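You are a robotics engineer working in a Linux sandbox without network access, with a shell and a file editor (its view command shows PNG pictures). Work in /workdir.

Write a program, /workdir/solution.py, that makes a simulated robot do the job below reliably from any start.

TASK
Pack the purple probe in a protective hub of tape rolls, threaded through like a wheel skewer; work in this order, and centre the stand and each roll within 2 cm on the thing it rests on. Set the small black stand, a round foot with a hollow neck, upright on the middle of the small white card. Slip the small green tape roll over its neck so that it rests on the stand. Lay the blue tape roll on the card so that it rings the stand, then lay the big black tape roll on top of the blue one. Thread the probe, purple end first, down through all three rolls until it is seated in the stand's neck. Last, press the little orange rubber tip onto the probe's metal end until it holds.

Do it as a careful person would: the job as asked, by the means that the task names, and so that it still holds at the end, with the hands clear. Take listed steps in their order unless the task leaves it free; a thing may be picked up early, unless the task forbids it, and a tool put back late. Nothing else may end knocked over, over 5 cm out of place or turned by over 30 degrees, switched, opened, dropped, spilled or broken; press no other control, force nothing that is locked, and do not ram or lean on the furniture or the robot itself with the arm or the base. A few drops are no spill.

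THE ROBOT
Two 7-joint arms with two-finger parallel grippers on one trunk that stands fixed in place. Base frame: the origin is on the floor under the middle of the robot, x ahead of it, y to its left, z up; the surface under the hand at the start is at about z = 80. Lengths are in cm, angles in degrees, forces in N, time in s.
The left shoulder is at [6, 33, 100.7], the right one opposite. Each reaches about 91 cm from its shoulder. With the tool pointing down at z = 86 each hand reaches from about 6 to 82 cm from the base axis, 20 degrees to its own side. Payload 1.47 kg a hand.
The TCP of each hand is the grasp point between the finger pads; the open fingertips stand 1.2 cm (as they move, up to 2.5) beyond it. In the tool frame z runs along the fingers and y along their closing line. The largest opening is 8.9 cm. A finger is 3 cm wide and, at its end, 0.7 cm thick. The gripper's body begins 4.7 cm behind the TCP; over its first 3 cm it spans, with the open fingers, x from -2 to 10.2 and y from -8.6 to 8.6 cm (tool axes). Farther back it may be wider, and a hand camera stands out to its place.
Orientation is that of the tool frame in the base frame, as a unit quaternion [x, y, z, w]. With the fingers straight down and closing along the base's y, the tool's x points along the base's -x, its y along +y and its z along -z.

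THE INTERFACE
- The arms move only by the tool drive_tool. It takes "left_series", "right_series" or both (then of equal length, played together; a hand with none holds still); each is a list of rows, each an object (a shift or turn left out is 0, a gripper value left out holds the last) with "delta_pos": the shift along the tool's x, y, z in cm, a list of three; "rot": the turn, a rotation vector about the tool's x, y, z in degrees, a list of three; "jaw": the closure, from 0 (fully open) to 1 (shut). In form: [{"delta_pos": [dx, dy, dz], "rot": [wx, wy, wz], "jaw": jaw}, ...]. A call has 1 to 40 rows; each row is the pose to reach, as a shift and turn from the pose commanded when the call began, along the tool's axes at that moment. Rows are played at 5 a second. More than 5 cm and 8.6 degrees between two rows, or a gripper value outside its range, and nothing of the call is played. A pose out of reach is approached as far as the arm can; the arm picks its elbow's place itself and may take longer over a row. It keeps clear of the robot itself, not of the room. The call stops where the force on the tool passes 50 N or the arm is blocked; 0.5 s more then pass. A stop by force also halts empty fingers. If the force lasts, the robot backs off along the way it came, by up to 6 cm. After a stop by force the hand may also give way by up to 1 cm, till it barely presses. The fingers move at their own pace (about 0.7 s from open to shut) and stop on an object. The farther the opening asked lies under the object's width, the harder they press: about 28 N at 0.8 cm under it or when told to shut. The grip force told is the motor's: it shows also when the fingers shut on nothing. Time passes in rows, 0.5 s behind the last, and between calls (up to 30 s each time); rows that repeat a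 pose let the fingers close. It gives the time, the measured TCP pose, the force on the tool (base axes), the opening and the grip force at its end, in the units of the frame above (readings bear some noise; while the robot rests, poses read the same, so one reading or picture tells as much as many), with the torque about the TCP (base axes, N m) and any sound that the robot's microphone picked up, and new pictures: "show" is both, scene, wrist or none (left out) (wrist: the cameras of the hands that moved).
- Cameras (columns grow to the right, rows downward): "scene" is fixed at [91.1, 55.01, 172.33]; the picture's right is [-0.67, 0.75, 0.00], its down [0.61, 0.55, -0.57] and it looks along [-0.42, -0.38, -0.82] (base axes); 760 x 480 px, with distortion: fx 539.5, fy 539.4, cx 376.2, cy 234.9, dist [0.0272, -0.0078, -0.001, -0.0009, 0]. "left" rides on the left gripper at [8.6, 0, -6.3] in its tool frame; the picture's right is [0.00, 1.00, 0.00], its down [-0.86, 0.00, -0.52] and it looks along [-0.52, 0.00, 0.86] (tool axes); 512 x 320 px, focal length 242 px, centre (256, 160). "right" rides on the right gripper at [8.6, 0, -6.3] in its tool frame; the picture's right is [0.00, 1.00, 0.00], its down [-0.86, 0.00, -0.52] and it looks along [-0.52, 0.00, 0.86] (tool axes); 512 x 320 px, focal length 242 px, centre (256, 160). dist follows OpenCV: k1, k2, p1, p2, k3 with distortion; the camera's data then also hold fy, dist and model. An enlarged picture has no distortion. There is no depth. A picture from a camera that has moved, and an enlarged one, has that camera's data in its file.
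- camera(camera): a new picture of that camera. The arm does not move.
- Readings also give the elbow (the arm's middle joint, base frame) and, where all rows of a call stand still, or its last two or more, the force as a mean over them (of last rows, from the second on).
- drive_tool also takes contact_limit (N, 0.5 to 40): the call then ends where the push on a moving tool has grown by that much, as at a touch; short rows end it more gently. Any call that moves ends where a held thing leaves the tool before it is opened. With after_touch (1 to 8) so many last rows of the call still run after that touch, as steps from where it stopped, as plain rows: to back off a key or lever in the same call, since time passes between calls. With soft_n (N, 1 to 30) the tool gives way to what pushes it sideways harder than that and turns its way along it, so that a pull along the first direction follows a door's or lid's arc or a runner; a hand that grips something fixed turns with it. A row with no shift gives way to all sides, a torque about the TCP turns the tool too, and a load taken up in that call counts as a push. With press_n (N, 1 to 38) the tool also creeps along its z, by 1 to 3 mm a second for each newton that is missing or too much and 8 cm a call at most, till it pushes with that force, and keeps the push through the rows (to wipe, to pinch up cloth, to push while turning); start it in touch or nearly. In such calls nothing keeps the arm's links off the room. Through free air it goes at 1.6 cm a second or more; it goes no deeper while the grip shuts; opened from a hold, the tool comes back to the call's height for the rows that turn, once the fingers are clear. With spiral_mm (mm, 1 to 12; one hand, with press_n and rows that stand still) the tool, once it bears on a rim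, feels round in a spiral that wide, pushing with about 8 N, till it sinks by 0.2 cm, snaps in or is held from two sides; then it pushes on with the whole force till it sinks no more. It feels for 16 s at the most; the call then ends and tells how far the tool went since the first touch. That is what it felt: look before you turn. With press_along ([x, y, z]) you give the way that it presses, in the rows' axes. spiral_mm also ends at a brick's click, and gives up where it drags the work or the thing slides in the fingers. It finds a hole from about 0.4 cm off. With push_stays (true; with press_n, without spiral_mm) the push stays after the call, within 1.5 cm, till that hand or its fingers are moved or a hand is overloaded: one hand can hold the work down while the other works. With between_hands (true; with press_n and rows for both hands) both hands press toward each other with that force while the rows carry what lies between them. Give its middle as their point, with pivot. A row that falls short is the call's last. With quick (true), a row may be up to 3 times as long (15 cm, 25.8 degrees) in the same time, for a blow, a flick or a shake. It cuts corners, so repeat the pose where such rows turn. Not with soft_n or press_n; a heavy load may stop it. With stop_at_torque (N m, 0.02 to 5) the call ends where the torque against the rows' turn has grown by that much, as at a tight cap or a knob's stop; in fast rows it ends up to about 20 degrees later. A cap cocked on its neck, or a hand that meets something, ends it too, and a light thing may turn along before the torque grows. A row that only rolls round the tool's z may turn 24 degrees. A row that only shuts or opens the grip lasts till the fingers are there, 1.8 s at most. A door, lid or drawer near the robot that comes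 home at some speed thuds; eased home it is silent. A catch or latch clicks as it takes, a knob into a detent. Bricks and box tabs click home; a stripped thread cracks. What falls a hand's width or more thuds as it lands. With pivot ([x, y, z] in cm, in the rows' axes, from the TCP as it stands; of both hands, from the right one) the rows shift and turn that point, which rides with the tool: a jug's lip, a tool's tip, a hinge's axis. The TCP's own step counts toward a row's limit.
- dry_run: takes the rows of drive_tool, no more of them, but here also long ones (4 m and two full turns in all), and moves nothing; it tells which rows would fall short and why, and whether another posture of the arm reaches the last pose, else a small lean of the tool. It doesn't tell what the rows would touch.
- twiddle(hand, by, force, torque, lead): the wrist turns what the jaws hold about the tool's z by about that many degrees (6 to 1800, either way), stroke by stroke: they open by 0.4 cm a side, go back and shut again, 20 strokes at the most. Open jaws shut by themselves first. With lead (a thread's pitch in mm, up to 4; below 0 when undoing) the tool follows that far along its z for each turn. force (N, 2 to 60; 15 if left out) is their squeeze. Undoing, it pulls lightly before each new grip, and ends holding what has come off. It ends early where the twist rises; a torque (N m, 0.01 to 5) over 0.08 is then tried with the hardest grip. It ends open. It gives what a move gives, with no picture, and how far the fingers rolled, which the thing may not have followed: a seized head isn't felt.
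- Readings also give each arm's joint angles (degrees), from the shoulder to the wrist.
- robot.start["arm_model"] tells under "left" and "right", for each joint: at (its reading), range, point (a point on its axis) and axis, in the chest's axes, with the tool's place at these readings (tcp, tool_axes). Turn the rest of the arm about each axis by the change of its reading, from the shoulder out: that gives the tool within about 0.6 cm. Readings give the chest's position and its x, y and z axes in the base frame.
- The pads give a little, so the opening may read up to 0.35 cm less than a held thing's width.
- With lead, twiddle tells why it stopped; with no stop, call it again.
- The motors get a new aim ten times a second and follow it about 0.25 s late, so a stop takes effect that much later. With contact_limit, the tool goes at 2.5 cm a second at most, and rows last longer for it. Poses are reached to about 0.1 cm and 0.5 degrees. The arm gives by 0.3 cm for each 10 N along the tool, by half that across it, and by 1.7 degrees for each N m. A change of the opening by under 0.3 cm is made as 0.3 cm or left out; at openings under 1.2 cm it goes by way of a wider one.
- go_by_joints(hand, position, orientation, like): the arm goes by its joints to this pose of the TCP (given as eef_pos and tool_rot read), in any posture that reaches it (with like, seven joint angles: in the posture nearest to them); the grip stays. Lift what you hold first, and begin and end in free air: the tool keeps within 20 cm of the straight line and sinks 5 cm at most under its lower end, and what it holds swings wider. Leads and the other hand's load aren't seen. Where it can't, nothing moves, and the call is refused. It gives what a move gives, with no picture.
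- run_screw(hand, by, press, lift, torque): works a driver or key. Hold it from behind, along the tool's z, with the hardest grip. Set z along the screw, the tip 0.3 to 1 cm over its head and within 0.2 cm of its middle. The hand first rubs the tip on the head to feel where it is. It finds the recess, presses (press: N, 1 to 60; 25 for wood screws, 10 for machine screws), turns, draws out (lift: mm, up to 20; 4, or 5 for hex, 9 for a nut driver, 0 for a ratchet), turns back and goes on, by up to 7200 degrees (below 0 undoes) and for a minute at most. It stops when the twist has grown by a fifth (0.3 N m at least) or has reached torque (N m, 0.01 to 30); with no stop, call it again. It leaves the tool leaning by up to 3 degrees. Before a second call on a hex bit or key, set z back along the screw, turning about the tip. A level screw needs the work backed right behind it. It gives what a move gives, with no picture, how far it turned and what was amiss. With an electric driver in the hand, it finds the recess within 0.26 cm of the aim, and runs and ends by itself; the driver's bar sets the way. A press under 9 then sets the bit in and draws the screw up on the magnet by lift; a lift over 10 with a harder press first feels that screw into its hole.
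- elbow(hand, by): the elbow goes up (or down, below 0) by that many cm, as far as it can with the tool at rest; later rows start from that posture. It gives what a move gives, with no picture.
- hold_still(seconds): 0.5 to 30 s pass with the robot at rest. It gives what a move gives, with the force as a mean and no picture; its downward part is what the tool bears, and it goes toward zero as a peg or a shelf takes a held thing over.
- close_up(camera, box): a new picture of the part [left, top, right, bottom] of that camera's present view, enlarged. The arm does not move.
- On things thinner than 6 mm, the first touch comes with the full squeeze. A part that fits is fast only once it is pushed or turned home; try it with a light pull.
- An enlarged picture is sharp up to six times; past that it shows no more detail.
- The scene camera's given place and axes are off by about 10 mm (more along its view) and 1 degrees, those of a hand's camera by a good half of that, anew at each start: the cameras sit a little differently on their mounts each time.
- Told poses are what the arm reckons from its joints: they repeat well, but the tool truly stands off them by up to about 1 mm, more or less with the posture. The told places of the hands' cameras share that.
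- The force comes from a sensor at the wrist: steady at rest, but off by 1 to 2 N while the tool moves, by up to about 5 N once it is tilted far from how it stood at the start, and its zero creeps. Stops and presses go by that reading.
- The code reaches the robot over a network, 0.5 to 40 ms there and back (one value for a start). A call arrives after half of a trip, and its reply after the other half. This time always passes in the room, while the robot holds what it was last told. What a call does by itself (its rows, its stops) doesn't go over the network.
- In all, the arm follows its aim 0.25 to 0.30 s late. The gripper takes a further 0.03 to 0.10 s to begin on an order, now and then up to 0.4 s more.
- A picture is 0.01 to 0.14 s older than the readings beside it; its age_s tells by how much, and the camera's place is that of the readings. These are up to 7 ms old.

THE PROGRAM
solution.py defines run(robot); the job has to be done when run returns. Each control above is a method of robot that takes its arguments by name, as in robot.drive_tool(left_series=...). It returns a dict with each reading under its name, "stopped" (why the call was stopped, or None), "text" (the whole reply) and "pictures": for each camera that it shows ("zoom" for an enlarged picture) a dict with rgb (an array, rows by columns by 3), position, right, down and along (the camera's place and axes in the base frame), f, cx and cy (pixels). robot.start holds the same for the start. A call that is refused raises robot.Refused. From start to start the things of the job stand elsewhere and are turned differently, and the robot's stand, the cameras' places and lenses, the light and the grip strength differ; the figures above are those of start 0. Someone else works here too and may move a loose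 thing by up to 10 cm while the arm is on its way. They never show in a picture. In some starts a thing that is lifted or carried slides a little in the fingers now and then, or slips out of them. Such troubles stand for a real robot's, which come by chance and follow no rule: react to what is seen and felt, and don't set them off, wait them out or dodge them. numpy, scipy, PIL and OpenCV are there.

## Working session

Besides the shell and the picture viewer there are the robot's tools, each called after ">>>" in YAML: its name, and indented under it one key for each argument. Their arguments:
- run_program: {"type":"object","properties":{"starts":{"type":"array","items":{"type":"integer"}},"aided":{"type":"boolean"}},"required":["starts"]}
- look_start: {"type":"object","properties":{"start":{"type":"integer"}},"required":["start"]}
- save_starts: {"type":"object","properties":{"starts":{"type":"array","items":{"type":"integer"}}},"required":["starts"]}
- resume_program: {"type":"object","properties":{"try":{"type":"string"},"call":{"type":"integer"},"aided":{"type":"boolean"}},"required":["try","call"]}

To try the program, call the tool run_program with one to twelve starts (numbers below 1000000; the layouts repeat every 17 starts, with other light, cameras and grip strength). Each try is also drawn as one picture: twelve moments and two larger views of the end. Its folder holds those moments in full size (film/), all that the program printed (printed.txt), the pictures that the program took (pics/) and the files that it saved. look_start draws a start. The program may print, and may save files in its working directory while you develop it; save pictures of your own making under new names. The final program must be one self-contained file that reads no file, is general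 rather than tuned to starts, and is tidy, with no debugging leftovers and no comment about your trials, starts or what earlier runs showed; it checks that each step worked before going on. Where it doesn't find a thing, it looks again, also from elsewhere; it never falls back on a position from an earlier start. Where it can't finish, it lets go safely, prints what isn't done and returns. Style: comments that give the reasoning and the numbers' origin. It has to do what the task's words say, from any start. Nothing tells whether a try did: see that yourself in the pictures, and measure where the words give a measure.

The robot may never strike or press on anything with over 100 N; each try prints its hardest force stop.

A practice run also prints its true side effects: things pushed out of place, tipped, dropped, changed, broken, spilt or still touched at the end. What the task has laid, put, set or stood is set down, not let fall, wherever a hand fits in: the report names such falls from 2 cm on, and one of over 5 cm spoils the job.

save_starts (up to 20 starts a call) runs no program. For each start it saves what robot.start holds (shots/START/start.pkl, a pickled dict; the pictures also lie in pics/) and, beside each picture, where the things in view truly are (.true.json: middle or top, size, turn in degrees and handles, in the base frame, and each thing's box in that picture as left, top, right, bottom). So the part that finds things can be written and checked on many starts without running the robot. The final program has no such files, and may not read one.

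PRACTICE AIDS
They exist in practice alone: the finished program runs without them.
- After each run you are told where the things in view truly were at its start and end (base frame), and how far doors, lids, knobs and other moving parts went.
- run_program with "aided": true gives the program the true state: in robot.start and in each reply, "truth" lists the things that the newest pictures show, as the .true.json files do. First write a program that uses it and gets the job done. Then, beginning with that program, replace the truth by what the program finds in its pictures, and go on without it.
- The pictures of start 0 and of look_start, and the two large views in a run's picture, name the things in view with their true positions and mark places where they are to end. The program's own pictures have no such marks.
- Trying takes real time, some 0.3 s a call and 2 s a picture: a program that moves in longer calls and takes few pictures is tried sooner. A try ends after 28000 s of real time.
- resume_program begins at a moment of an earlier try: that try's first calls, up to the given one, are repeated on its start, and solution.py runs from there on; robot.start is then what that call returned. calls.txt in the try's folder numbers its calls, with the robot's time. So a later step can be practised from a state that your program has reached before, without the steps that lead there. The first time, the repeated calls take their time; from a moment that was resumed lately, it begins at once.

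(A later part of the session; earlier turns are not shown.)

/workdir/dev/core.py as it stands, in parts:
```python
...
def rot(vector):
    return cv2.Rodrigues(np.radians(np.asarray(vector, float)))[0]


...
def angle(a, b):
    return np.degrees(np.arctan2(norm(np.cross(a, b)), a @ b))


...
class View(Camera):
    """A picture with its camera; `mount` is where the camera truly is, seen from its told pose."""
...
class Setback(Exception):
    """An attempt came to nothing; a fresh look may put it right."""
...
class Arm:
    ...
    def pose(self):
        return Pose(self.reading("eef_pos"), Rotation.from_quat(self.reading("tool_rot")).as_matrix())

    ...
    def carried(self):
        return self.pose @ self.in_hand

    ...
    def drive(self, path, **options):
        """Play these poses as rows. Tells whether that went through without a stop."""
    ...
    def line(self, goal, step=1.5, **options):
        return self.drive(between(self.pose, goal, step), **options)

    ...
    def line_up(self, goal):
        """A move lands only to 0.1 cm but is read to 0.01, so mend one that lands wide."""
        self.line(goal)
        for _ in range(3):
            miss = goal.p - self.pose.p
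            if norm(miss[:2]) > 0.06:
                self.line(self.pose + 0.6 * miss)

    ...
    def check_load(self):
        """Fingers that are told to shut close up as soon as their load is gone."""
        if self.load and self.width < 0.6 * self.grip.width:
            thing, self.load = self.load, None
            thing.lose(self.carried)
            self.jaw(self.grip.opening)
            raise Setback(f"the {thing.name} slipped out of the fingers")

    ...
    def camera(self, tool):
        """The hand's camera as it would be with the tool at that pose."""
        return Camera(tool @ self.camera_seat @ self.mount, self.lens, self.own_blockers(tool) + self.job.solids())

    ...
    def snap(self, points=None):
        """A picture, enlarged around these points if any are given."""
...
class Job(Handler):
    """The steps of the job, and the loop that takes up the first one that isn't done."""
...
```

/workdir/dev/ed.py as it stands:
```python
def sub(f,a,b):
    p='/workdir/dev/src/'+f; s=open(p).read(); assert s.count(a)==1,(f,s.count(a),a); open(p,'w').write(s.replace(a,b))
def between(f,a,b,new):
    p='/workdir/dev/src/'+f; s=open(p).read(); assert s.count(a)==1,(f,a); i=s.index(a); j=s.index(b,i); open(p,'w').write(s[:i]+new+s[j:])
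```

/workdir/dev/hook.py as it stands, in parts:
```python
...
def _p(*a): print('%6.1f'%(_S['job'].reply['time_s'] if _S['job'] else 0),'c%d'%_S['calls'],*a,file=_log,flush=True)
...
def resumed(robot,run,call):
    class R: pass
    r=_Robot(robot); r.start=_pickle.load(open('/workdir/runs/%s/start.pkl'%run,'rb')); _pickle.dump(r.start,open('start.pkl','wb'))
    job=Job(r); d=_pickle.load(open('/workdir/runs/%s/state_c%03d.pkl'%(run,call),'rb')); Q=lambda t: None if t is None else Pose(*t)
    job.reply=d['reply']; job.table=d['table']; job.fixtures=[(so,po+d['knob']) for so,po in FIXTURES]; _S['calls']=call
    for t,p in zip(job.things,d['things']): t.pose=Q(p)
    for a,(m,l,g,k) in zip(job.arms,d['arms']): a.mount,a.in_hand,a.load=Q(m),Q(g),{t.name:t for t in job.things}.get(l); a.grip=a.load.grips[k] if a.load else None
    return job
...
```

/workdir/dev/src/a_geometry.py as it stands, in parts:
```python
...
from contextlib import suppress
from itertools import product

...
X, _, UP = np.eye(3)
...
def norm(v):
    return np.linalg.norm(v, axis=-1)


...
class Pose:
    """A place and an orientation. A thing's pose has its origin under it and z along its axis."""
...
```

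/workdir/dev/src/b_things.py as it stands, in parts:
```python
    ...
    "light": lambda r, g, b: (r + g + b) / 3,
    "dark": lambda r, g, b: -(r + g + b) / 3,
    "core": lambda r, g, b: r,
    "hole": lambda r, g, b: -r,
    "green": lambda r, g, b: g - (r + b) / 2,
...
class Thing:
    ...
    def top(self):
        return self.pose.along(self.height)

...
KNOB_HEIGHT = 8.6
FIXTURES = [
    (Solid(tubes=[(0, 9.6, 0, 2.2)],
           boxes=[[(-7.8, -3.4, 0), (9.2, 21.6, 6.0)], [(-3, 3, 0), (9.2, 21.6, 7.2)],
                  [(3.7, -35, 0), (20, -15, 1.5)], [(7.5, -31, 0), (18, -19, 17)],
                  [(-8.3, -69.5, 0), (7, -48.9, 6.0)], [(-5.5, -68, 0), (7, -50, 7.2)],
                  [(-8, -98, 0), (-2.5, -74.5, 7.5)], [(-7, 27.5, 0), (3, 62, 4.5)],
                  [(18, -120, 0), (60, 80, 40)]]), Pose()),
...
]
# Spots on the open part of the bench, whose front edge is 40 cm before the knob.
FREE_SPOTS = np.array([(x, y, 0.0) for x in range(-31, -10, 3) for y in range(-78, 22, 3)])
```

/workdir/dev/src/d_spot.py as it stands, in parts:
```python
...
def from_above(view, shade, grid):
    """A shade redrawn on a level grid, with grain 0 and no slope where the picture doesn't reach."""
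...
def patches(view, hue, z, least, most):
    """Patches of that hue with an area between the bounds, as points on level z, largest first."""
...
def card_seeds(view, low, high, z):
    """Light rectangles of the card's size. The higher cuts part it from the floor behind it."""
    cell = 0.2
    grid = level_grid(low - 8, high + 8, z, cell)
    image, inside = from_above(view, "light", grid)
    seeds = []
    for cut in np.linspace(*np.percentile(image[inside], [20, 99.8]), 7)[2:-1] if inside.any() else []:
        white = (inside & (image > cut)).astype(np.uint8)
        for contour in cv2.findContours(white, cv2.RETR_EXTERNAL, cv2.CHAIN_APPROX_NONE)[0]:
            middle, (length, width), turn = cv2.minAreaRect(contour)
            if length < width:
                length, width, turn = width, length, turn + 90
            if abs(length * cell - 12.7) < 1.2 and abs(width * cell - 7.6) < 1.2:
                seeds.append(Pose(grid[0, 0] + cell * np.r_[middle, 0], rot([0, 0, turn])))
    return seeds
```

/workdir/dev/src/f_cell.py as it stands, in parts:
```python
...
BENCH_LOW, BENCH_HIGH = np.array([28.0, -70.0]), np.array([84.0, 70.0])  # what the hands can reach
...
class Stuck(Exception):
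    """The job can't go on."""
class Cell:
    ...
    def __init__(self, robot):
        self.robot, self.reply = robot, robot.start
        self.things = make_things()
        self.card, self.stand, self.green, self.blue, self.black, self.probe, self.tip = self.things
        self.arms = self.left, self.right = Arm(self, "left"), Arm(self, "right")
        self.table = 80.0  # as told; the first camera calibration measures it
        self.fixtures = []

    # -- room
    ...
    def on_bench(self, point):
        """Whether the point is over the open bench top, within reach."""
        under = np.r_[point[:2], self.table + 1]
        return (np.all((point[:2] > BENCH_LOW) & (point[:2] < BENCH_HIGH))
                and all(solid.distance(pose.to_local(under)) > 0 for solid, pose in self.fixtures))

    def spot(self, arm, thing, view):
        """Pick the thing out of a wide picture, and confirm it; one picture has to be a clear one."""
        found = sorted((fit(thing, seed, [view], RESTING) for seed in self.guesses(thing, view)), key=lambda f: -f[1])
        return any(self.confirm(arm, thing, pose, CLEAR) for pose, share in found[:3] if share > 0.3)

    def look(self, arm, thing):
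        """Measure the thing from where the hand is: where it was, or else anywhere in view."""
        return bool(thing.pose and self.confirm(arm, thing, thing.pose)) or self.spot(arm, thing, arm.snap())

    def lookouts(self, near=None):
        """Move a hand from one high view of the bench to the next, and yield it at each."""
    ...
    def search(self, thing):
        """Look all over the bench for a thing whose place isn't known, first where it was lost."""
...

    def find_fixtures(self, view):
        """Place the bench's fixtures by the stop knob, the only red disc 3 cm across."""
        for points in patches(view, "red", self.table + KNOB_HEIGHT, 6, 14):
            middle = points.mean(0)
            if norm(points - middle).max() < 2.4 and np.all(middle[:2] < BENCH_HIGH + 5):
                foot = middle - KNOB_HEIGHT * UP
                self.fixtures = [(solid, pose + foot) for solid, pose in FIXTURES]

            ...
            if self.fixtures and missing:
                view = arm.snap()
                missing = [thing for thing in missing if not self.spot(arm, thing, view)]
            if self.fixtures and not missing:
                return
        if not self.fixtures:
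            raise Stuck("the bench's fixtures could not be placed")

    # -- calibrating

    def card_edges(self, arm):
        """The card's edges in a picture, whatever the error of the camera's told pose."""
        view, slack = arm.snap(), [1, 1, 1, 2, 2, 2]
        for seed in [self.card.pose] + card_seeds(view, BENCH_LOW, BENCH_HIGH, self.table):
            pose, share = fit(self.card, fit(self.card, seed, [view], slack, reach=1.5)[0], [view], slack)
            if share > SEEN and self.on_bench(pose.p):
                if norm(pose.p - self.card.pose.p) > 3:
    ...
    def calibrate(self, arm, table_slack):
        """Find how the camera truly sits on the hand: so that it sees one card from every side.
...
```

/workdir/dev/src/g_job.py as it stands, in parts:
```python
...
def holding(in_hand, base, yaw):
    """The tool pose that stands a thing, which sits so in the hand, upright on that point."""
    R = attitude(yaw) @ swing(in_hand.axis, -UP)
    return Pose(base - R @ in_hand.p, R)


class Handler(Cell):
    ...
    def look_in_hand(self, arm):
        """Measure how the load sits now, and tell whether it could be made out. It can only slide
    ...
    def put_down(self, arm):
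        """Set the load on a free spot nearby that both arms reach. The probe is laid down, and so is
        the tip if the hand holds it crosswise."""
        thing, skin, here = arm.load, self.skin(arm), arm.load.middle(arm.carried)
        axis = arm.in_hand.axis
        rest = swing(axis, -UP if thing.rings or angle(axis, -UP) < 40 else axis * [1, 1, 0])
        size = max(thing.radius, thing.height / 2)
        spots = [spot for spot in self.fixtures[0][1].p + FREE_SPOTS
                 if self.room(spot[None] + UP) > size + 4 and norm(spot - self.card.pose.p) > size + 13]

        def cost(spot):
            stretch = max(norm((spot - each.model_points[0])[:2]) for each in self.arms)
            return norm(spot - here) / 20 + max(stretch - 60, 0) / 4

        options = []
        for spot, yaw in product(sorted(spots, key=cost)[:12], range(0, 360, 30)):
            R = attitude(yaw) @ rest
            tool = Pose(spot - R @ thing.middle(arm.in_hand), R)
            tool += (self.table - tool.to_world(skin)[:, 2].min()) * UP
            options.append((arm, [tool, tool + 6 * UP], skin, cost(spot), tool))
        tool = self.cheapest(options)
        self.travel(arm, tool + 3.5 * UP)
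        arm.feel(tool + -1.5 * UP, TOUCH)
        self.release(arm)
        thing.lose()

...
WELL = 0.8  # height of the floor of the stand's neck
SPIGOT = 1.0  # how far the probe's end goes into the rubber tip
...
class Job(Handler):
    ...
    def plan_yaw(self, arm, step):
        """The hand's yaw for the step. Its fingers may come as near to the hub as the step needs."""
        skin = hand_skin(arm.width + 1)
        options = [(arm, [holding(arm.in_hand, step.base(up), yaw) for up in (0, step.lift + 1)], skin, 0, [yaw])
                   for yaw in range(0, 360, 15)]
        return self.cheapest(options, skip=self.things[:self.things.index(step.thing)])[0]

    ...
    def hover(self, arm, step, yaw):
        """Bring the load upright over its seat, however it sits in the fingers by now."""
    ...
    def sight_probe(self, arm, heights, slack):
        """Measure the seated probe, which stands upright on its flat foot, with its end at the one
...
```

View /workdir/pics/a.png

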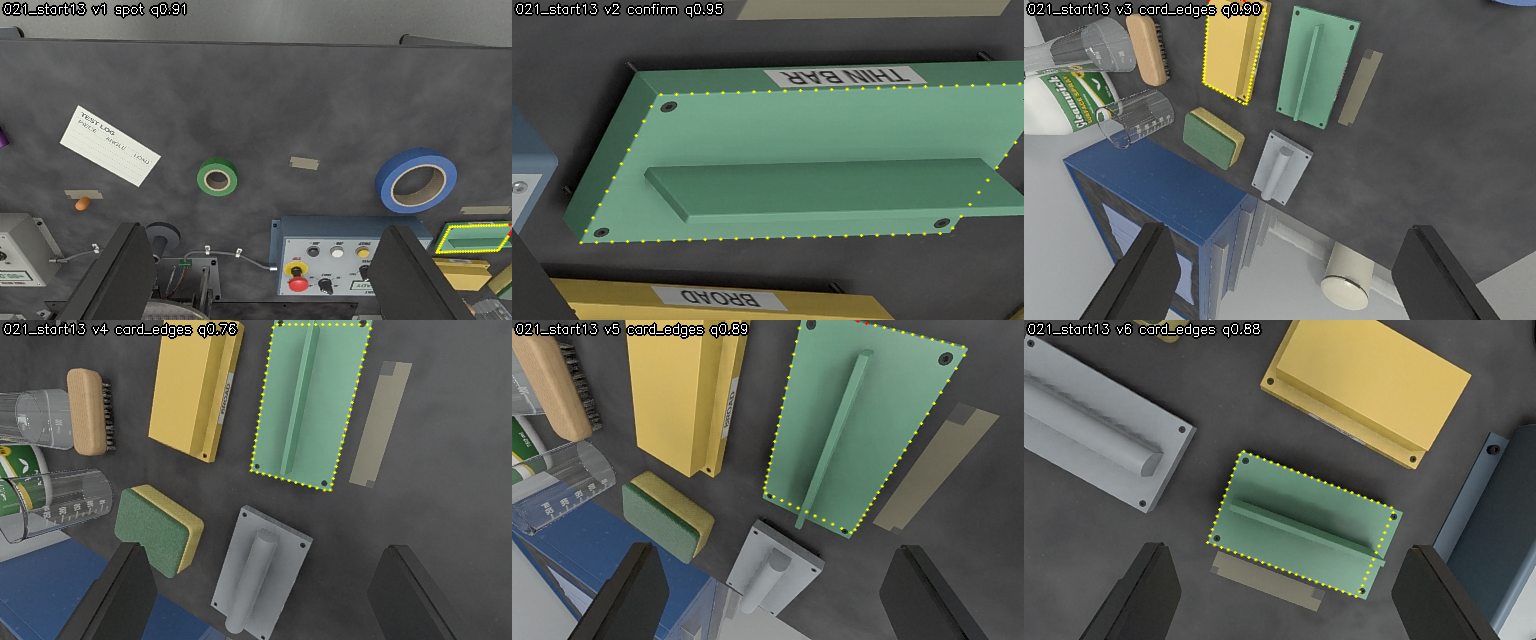

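```bash
cd /workdir/dev; python3 - <<'EOF'
from ed import *
sub('b_things.py','''    "dark": lambda r, g, b: -(r + g + b) / 3,
''','''    "dark": lambda r, g, b: -(r + g + b) / 3,
    "white": lambda r, g, b: 2 * np.min([r, g, b], axis=0) - np.max([r, g, b], axis=0),
''')
sub('b_things.py','[(-7, 27.5, 0), (3, 62, 4.5)]','[(-7, 27.5, 0), (18, 62, 4.5)]')
sub('d_spot.py','''    """Light rectangles of the card's size. The higher cuts part it from the floor behind it."""''','''    """White rectangles of the card's size. The higher cuts part it from the floor behind it."""''')
sub('d_spot.py','from_above(view, "light", grid)\n    seeds = []','from_above(view, "white", grid)\n    seeds = []')
between('f_cell.py','    def find_fixtures(self, view):','    # -- calibrating','''    def find_fixtures(self, arm):
        """Place the bench's fixtures by the stop knob, the only red disc 3 cm across, if it is in view."""
        for points in patches(arm.snap(), "red", self.table + KNOB_HEIGHT, 6, 14):
            middle = points.mean(0)
            if norm(points - middle).max() < 2.4 and np.all(middle[:2] < BENCH_HIGH + 5):
                self.fixtures = [(solid, pose + (middle - KNOB_HEIGHT * UP)) for solid, pose in FIXTURES]
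                return True
        return False

    def survey(self):
        """Calibrate both cameras, and find the fixtures and every thing.

        The fixtures come first, roughly, since the plates of the sample bars are as big as the card.
        """
        if not any(map(self.find_fixtures, chain(self.arms, self.lookouts()))):
            raise Stuck("the bench's fixtures could not be placed")
        if not any(self.look(arm, self.card) for arm in self.arms):
            self.search(self.card)
        # An arm's own errors grow as it stretches, so the nearer one measures the bench's level.
        near, far = self.arms if self.card.pose.p[1] > 0 else self.arms[::-1]
        self.calibrate(near, table_slack=0.05)
        self.calibrate(far, table_slack=0.005)
        placed = False
        for arm in self.lookouts():
            placed = placed or self.find_fixtures(arm)
            view = arm.snap()
            missing = [thing for thing in self.things if not (thing.pose or self.spot(arm, thing, view))]
            if placed and not missing:
                return

''')
sub('a_geometry.py','from itertools import product','from itertools import chain, product')
EOF
python3 build.py; cat > t_card.py <<'EOF'
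from tools import *
for s in range(17):
    st=pickle.load(open('/workdir/shots/%d/start.pkl'%s,'rb'))
    class R: start=st
    job=Job(R); T={}
    for f in glob.glob('/workdir/shots/%d/pics/*.true.json'%s):
        d=json.load(open(f)); 
        for t in (d if isinstance(d,list) else d.get('things',[])): T[t['name']]=t
    out=[]
    for arm in job.arms:
        v=View(st['pictures'][arm.name],arm.gains,Pose(),arm.camera(arm.pose).blockers); arm.snap=lambda v=v:v
        k=job.find_fixtures(arm)
        seeds=card_seeds(v,BENCH_LOW,BENCH_HIGH,80)
        out.append((arm.name[0],job.fixtures[0][1].p[:2].round(1).tolist() if k else None,sorted({tuple(p.p[:2].round().astype(int).tolist()) for p in seeds})))
    print(s,np.round(T['test log card']['centre'][:2]) if 'test log card' in T else T.keys(),out)
EOF
python3 t_card.py
```

```text
0 [56.  8.] [('l', None, [(27, 24), (56, 8), (57, 8), (80, 39)]), ('r', None, [(56, 8)])]
1 [ 48. -10.] [('l', [68.6, 25.5], [(48, -10)]), ('r', None, [(48, -11)])]
2 [45. 10.] [('l', [74.5, 34.5], [(45, 9), (46, 9)]), ('r', None, [(45, 10)])]
3 [40. -4.] [('l', [68.8, 29.7], [(40, -3)]), ('r', None, [(40, -4)])]
4 [47.  4.] [('l', None, [(47, 3)]), ('r', None, [(46, 4)])]
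5 [52.  3.] [('l', None, [(52, 3)]), ('r', None, [(52, 3)])]
6 [44. -7.] [('l', None, [(44, -7)]), ('r', None, [(45, -7), (84, 43)])]
7 [41. -3.] [('l', [68.3, 24.8], [(41, -2)]), ('r', None, [(41, -3)])]
8 [56. 23.] [('l', None, [(57, 23)]), ('r', None, [(56, 23)])]
9 [45. 10.] [('l', None, [(45, 10)]), ('r', None, [(45, 9)])]
10 [50.  7.] [('l', None, [(51, 8)]), ('r', None, [(50, 6)])]
11 [49. 13.] [('l', None, [(49, 13)]), ('r', None, [(50, 12)])]
12 [50. 13.] [('l', None, [(50, 13)]), ('r', None, [(51, 15)])]
13 [53. -5.] [('l', [75.3, 24.8], [(53, -6)]), ('r', None, [(53, -5), (87, 37)])]
14 [47.  5.] [('l', None, [(48, 5)]), ('r', None, [(47, 5)])]
15 [51. 18.] [('l', None, [(51, 18), (81, 54)]), ('r', None, [(51, 18)])]
16 [54. 18.] [('l', None, [(33, 0), (55, 18)]), ('r', None, [(55, 19)])]
```

```bash
cd /workdir; grep -l spiral runs/*/calls.txt runs/*/log.txt runs/*/printed.txt 2>/dev/null | head -20; grep -h "spiral" runs/*/log.txt | cut -c1-260 | head -20; for r in runs/021*; do echo $r; grep "^go" $r/printed.txt; done
```

```text
runs/021_start10
go 0 in at once
runs/021_start11
go 0 in at once
runs/021_start13
runs/021_start14
go 0 in at once
runs/021_start16
go 0 in at once
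runs/021_start2
go 0 harder no 0.22 tilt 2.5
go 1 twist IN 0.87 tilt 1.4
```

```bash
cd /workdir; ls runs | tr '\n' ' '; grep -rl "spiral" runs --include=*.txt --include=*.py | head; grep -n spiral dev/*.py dev/src_016/* | cut -c1-200 | head; head -5 runs/021_start2/calls.txt; ls runs/021_start2 | grep -v "^v[0-9]" | tr '\n' ' '
```

```text
002_start1 003_start13 004_start13 005_start7 006_start7 007_start7 008_start7 009_start7 010_start7 011_start11 011_start3 011_start7 012_start11 013_start11 014_start14 014_start2 014_start7 014_start9 015_start0 015_start1 015_start10 015_start3 015_start4 015_start5 015_start6 015_start8 016_start1 016_start12 016_start15 016_start16 016_start3 016_start4 016_start6 016_start8 017_start6 018_start1 018_start12 018_start15 018_start3 018_start6 018_start8 019_start0 019_start2 019_start5 019_start6 019_start7 020_start0 020_start5 020_start6 020_start7 020_start9 021_start10 021_start11 021_start13 021_start14 021_start16 021_start2 runs/015_start0/solution.py
runs/016_start3/solution.py
runs/016_start8/solution.py
runs/020_start9/solution.py
runs/018_start3/solution.py
runs/021_start14/solution.py
runs/015_start6/solution.py
runs/014_start14/solution.py
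runs/015_start8/solution.py
runs/016_start6/solution.py
dev/hook.py:21:                print('%6.1f'%r['time_s'],'c%d'%_S['calls'],'    mv',h[0],len(rows),' '.join('%s=%s'%(k[:7],v) for k,v in kw.items() if k in('contact_limit','press_n','spiral_mm')),np.a
1 0.1 s camera
2 0.3 s close_up
3 2.9 s go_by_joints
4 5.4 s drive_tool
5 5.4 s camera
calls.txt film film.png fits.pkl log.txt pics printed.txt solution.py start.pkl state_c056.pkl state_c064.pkl state_c075.pkl state_c083.pkl state_c088.pkl state_c096.pkl state_c105.pkl state_c113.pkl state_c118.pkl state_c126.pkl state_c135.pkl state_c145.pkl state_c154.pkl state_c162.pkl state_c171.pkl state_c181.pkl 
```

```bash
cd /workdir/dev; python3 - <<'EOF'
from ed import *
sub('f_cell.py','''        self.fixtures = []
''','''        self.knob, self.fixtures = None, []
''')
sub('f_cell.py','''                self.fixtures = [(solid, pose + (middle - KNOB_HEIGHT * UP)) for solid, pose in FIXTURES]
''','''                self.knob = middle - KNOB_HEIGHT * UP
                self.fixtures = [(solid, pose + self.knob) for solid, pose in FIXTURES]
''')
sub('f_cell.py','''        return (np.all((point[:2] > BENCH_LOW) & (point[:2] < BENCH_HIGH))
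''','''        return (np.all((point[:2] > BENCH_LOW) & (point[:2] < BENCH_HIGH)) and point[0] > self.knob[0] - BENCH_FRONT
''')
sub('g_job.py','self.fixtures[0][1].p + FREE_SPOTS','self.knob + FREE_SPOTS')
sub('b_things.py','''# Spots on the open part of the bench, whose front edge is 40 cm before the knob.
FREE_SPOTS = np.array([(x, y, 0.0) for x in range(-31, -10, 3) for y in range(-78, 22, 3)])''','''BENCH_FRONT = 41  # how far the bench's front edge is before the knob
FREE_SPOTS = np.array([(x, y, 0.0) for x in range(-31, -10, 3) for y in range(-78, 22, 3)])  # on its open part''')
EOF
sed -i "s/job.table=d\['table'\];/job.table=d['table']; job.knob=d['knob'];/" hook.py
cat > x_twist.py <<'EOF'

def start_tip(self, arm, step):
    probe, yaw = self.probe, self.plan_yaw(arm, step)
    self.hover(arm, step, yaw)
    self.sight_probe(arm, [self.table + self.card.height + WELL + probe.height], 0.7)
    k=int(self.robot.start['left_eef_pos'][0]*100)
    rng=np.random.default_rng(k)
    for i in range(10):
        off=(0.13 if i<2 else 0)*rot([0,0,rng.uniform(0,360)])[0]
        arm.line_up(holding(arm.in_hand, probe.top() + 0.5 * UP+off, yaw))
        touched = not arm.line(arm.pose + -3.5 * UP, step=0.15, contact_limit=11)
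        self.look_in_hand(arm)
        if touched and arm.carried.p[2] < probe.top()[2] - SPIGOT / 2:
            print('go',i,'in at once'); return
        if (i+k)%2: 
            self.reply=self.robot.drive_tool(**{arm.name+'_series':[{}]*3},press_n=12,spiral_mm=4,press_along=(-UP@arm.pose.R).tolist()); v='spiral'
            _p(self.reply['text'][:400]); arm.check_load()
        else:
            here=arm.pose; c=arm.carried.p
            path=[Pose(c-d*UP,rot([0,0,a]))@(here+-c) for d,a in zip(np.r_[0.1,0.2,np.linspace(0.25,2.0,26)],np.r_[0,0,np.abs((np.arange(26)*7+21)%56-28)-7])]
            arm.drive(path,contact_limit=12); v='twist'
        self.look_in_hand(arm)
        ok=arm.carried.p[2] < probe.top()[2] - SPIGOT / 2
        print('go',i,v,'IN' if ok else 'no','%.2f'%(probe.top()[2]-arm.carried.p[2]),'tilt %.1f'%angle(arm.carried.axis,UP))
        if ok: return
        self.sight_probe(arm, [arm.carried.p[2] if touched else probe.top()[2]], 0.3)
        arm.line(arm.pose + (probe.top()[2] + 0.5 - arm.carried.p[2]) * UP)
    raise Setback("the rubber tip does not go onto the probe")
Job.start_tip=start_tip
EOF
python3 build.py hook.py x_twist.py; python3 - <<'EOF'
import json,glob,numpy as np
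for s in range(17):
    T={}
    for f in glob.glob('/workdir/shots/%d/pics/*.true.json'%s):
        d=json.load(open(f))
        for t in (d if isinstance(d,list) else d.get('things',[])): T[t['name']]=t
    if s==0: print(list(T))
    k=[t for n,t in T.items() if 'stop' in n or 'knob' in n]
    print(s,[(t['name'],t.get('centre',t.get('top'))) for t in k][:1],min((t['centre'][0],n) for n,t in T.items() if n in('test log card','probe stand','insulating tape','masking tape','duct tape','touch probe','rubber tip')))
EOF
```

```text
['probe stand', 'test log card', 'insulating tape', 'masking tape', 'duct tape', 'touch probe', 'probe stand well', 'rubber tip', 'meter switch', 'log button']
0 [] (45.6, 'touch probe')
1 [('stop knob', [69.3, 24.9, 87.9])] (38.9, 'insulating tape')
2 [('stop knob', [74.3, 34.9, 87.9])] (44.8, 'test log card')
3 [('stop knob', [69.3, 29.9, 87.9])] (38.7, 'insulating tape')
4 [('stop knob', [69.3, 34.9, 87.9])] (40.6, 'touch probe')
5 [('stop knob', [74.3, 24.9, 87.9])] (45.6, 'touch probe')
6 [('stop knob', [69.3, 29.9, 87.9])] (38.9, 'duct tape')
7 [('stop knob', [69.3, 24.9, 87.9])] (40.6, 'touch probe')
8 [] (50.6, 'touch probe')
9 [('stop knob', [69.3, 29.9, 87.9])] (38.4, 'masking tape')
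10 [] (45.3, 'duct tape')
11 [('stop knob', [74.3, 29.9, 87.9])] (43.0, 'duct tape')
12 [] (49.8, 'test log card')
13 [('stop knob', [74.3, 24.9, 87.9])] (45.6, 'touch probe')
14 [] (45.6, 'touch probe')
15 [('stop knob', [79.3, 29.9, 87.9])] (48.9, 'insulating tape')
16 [('stop knob', [79.3, 34.9, 87.9])] (50.6, 'touch probe')
```

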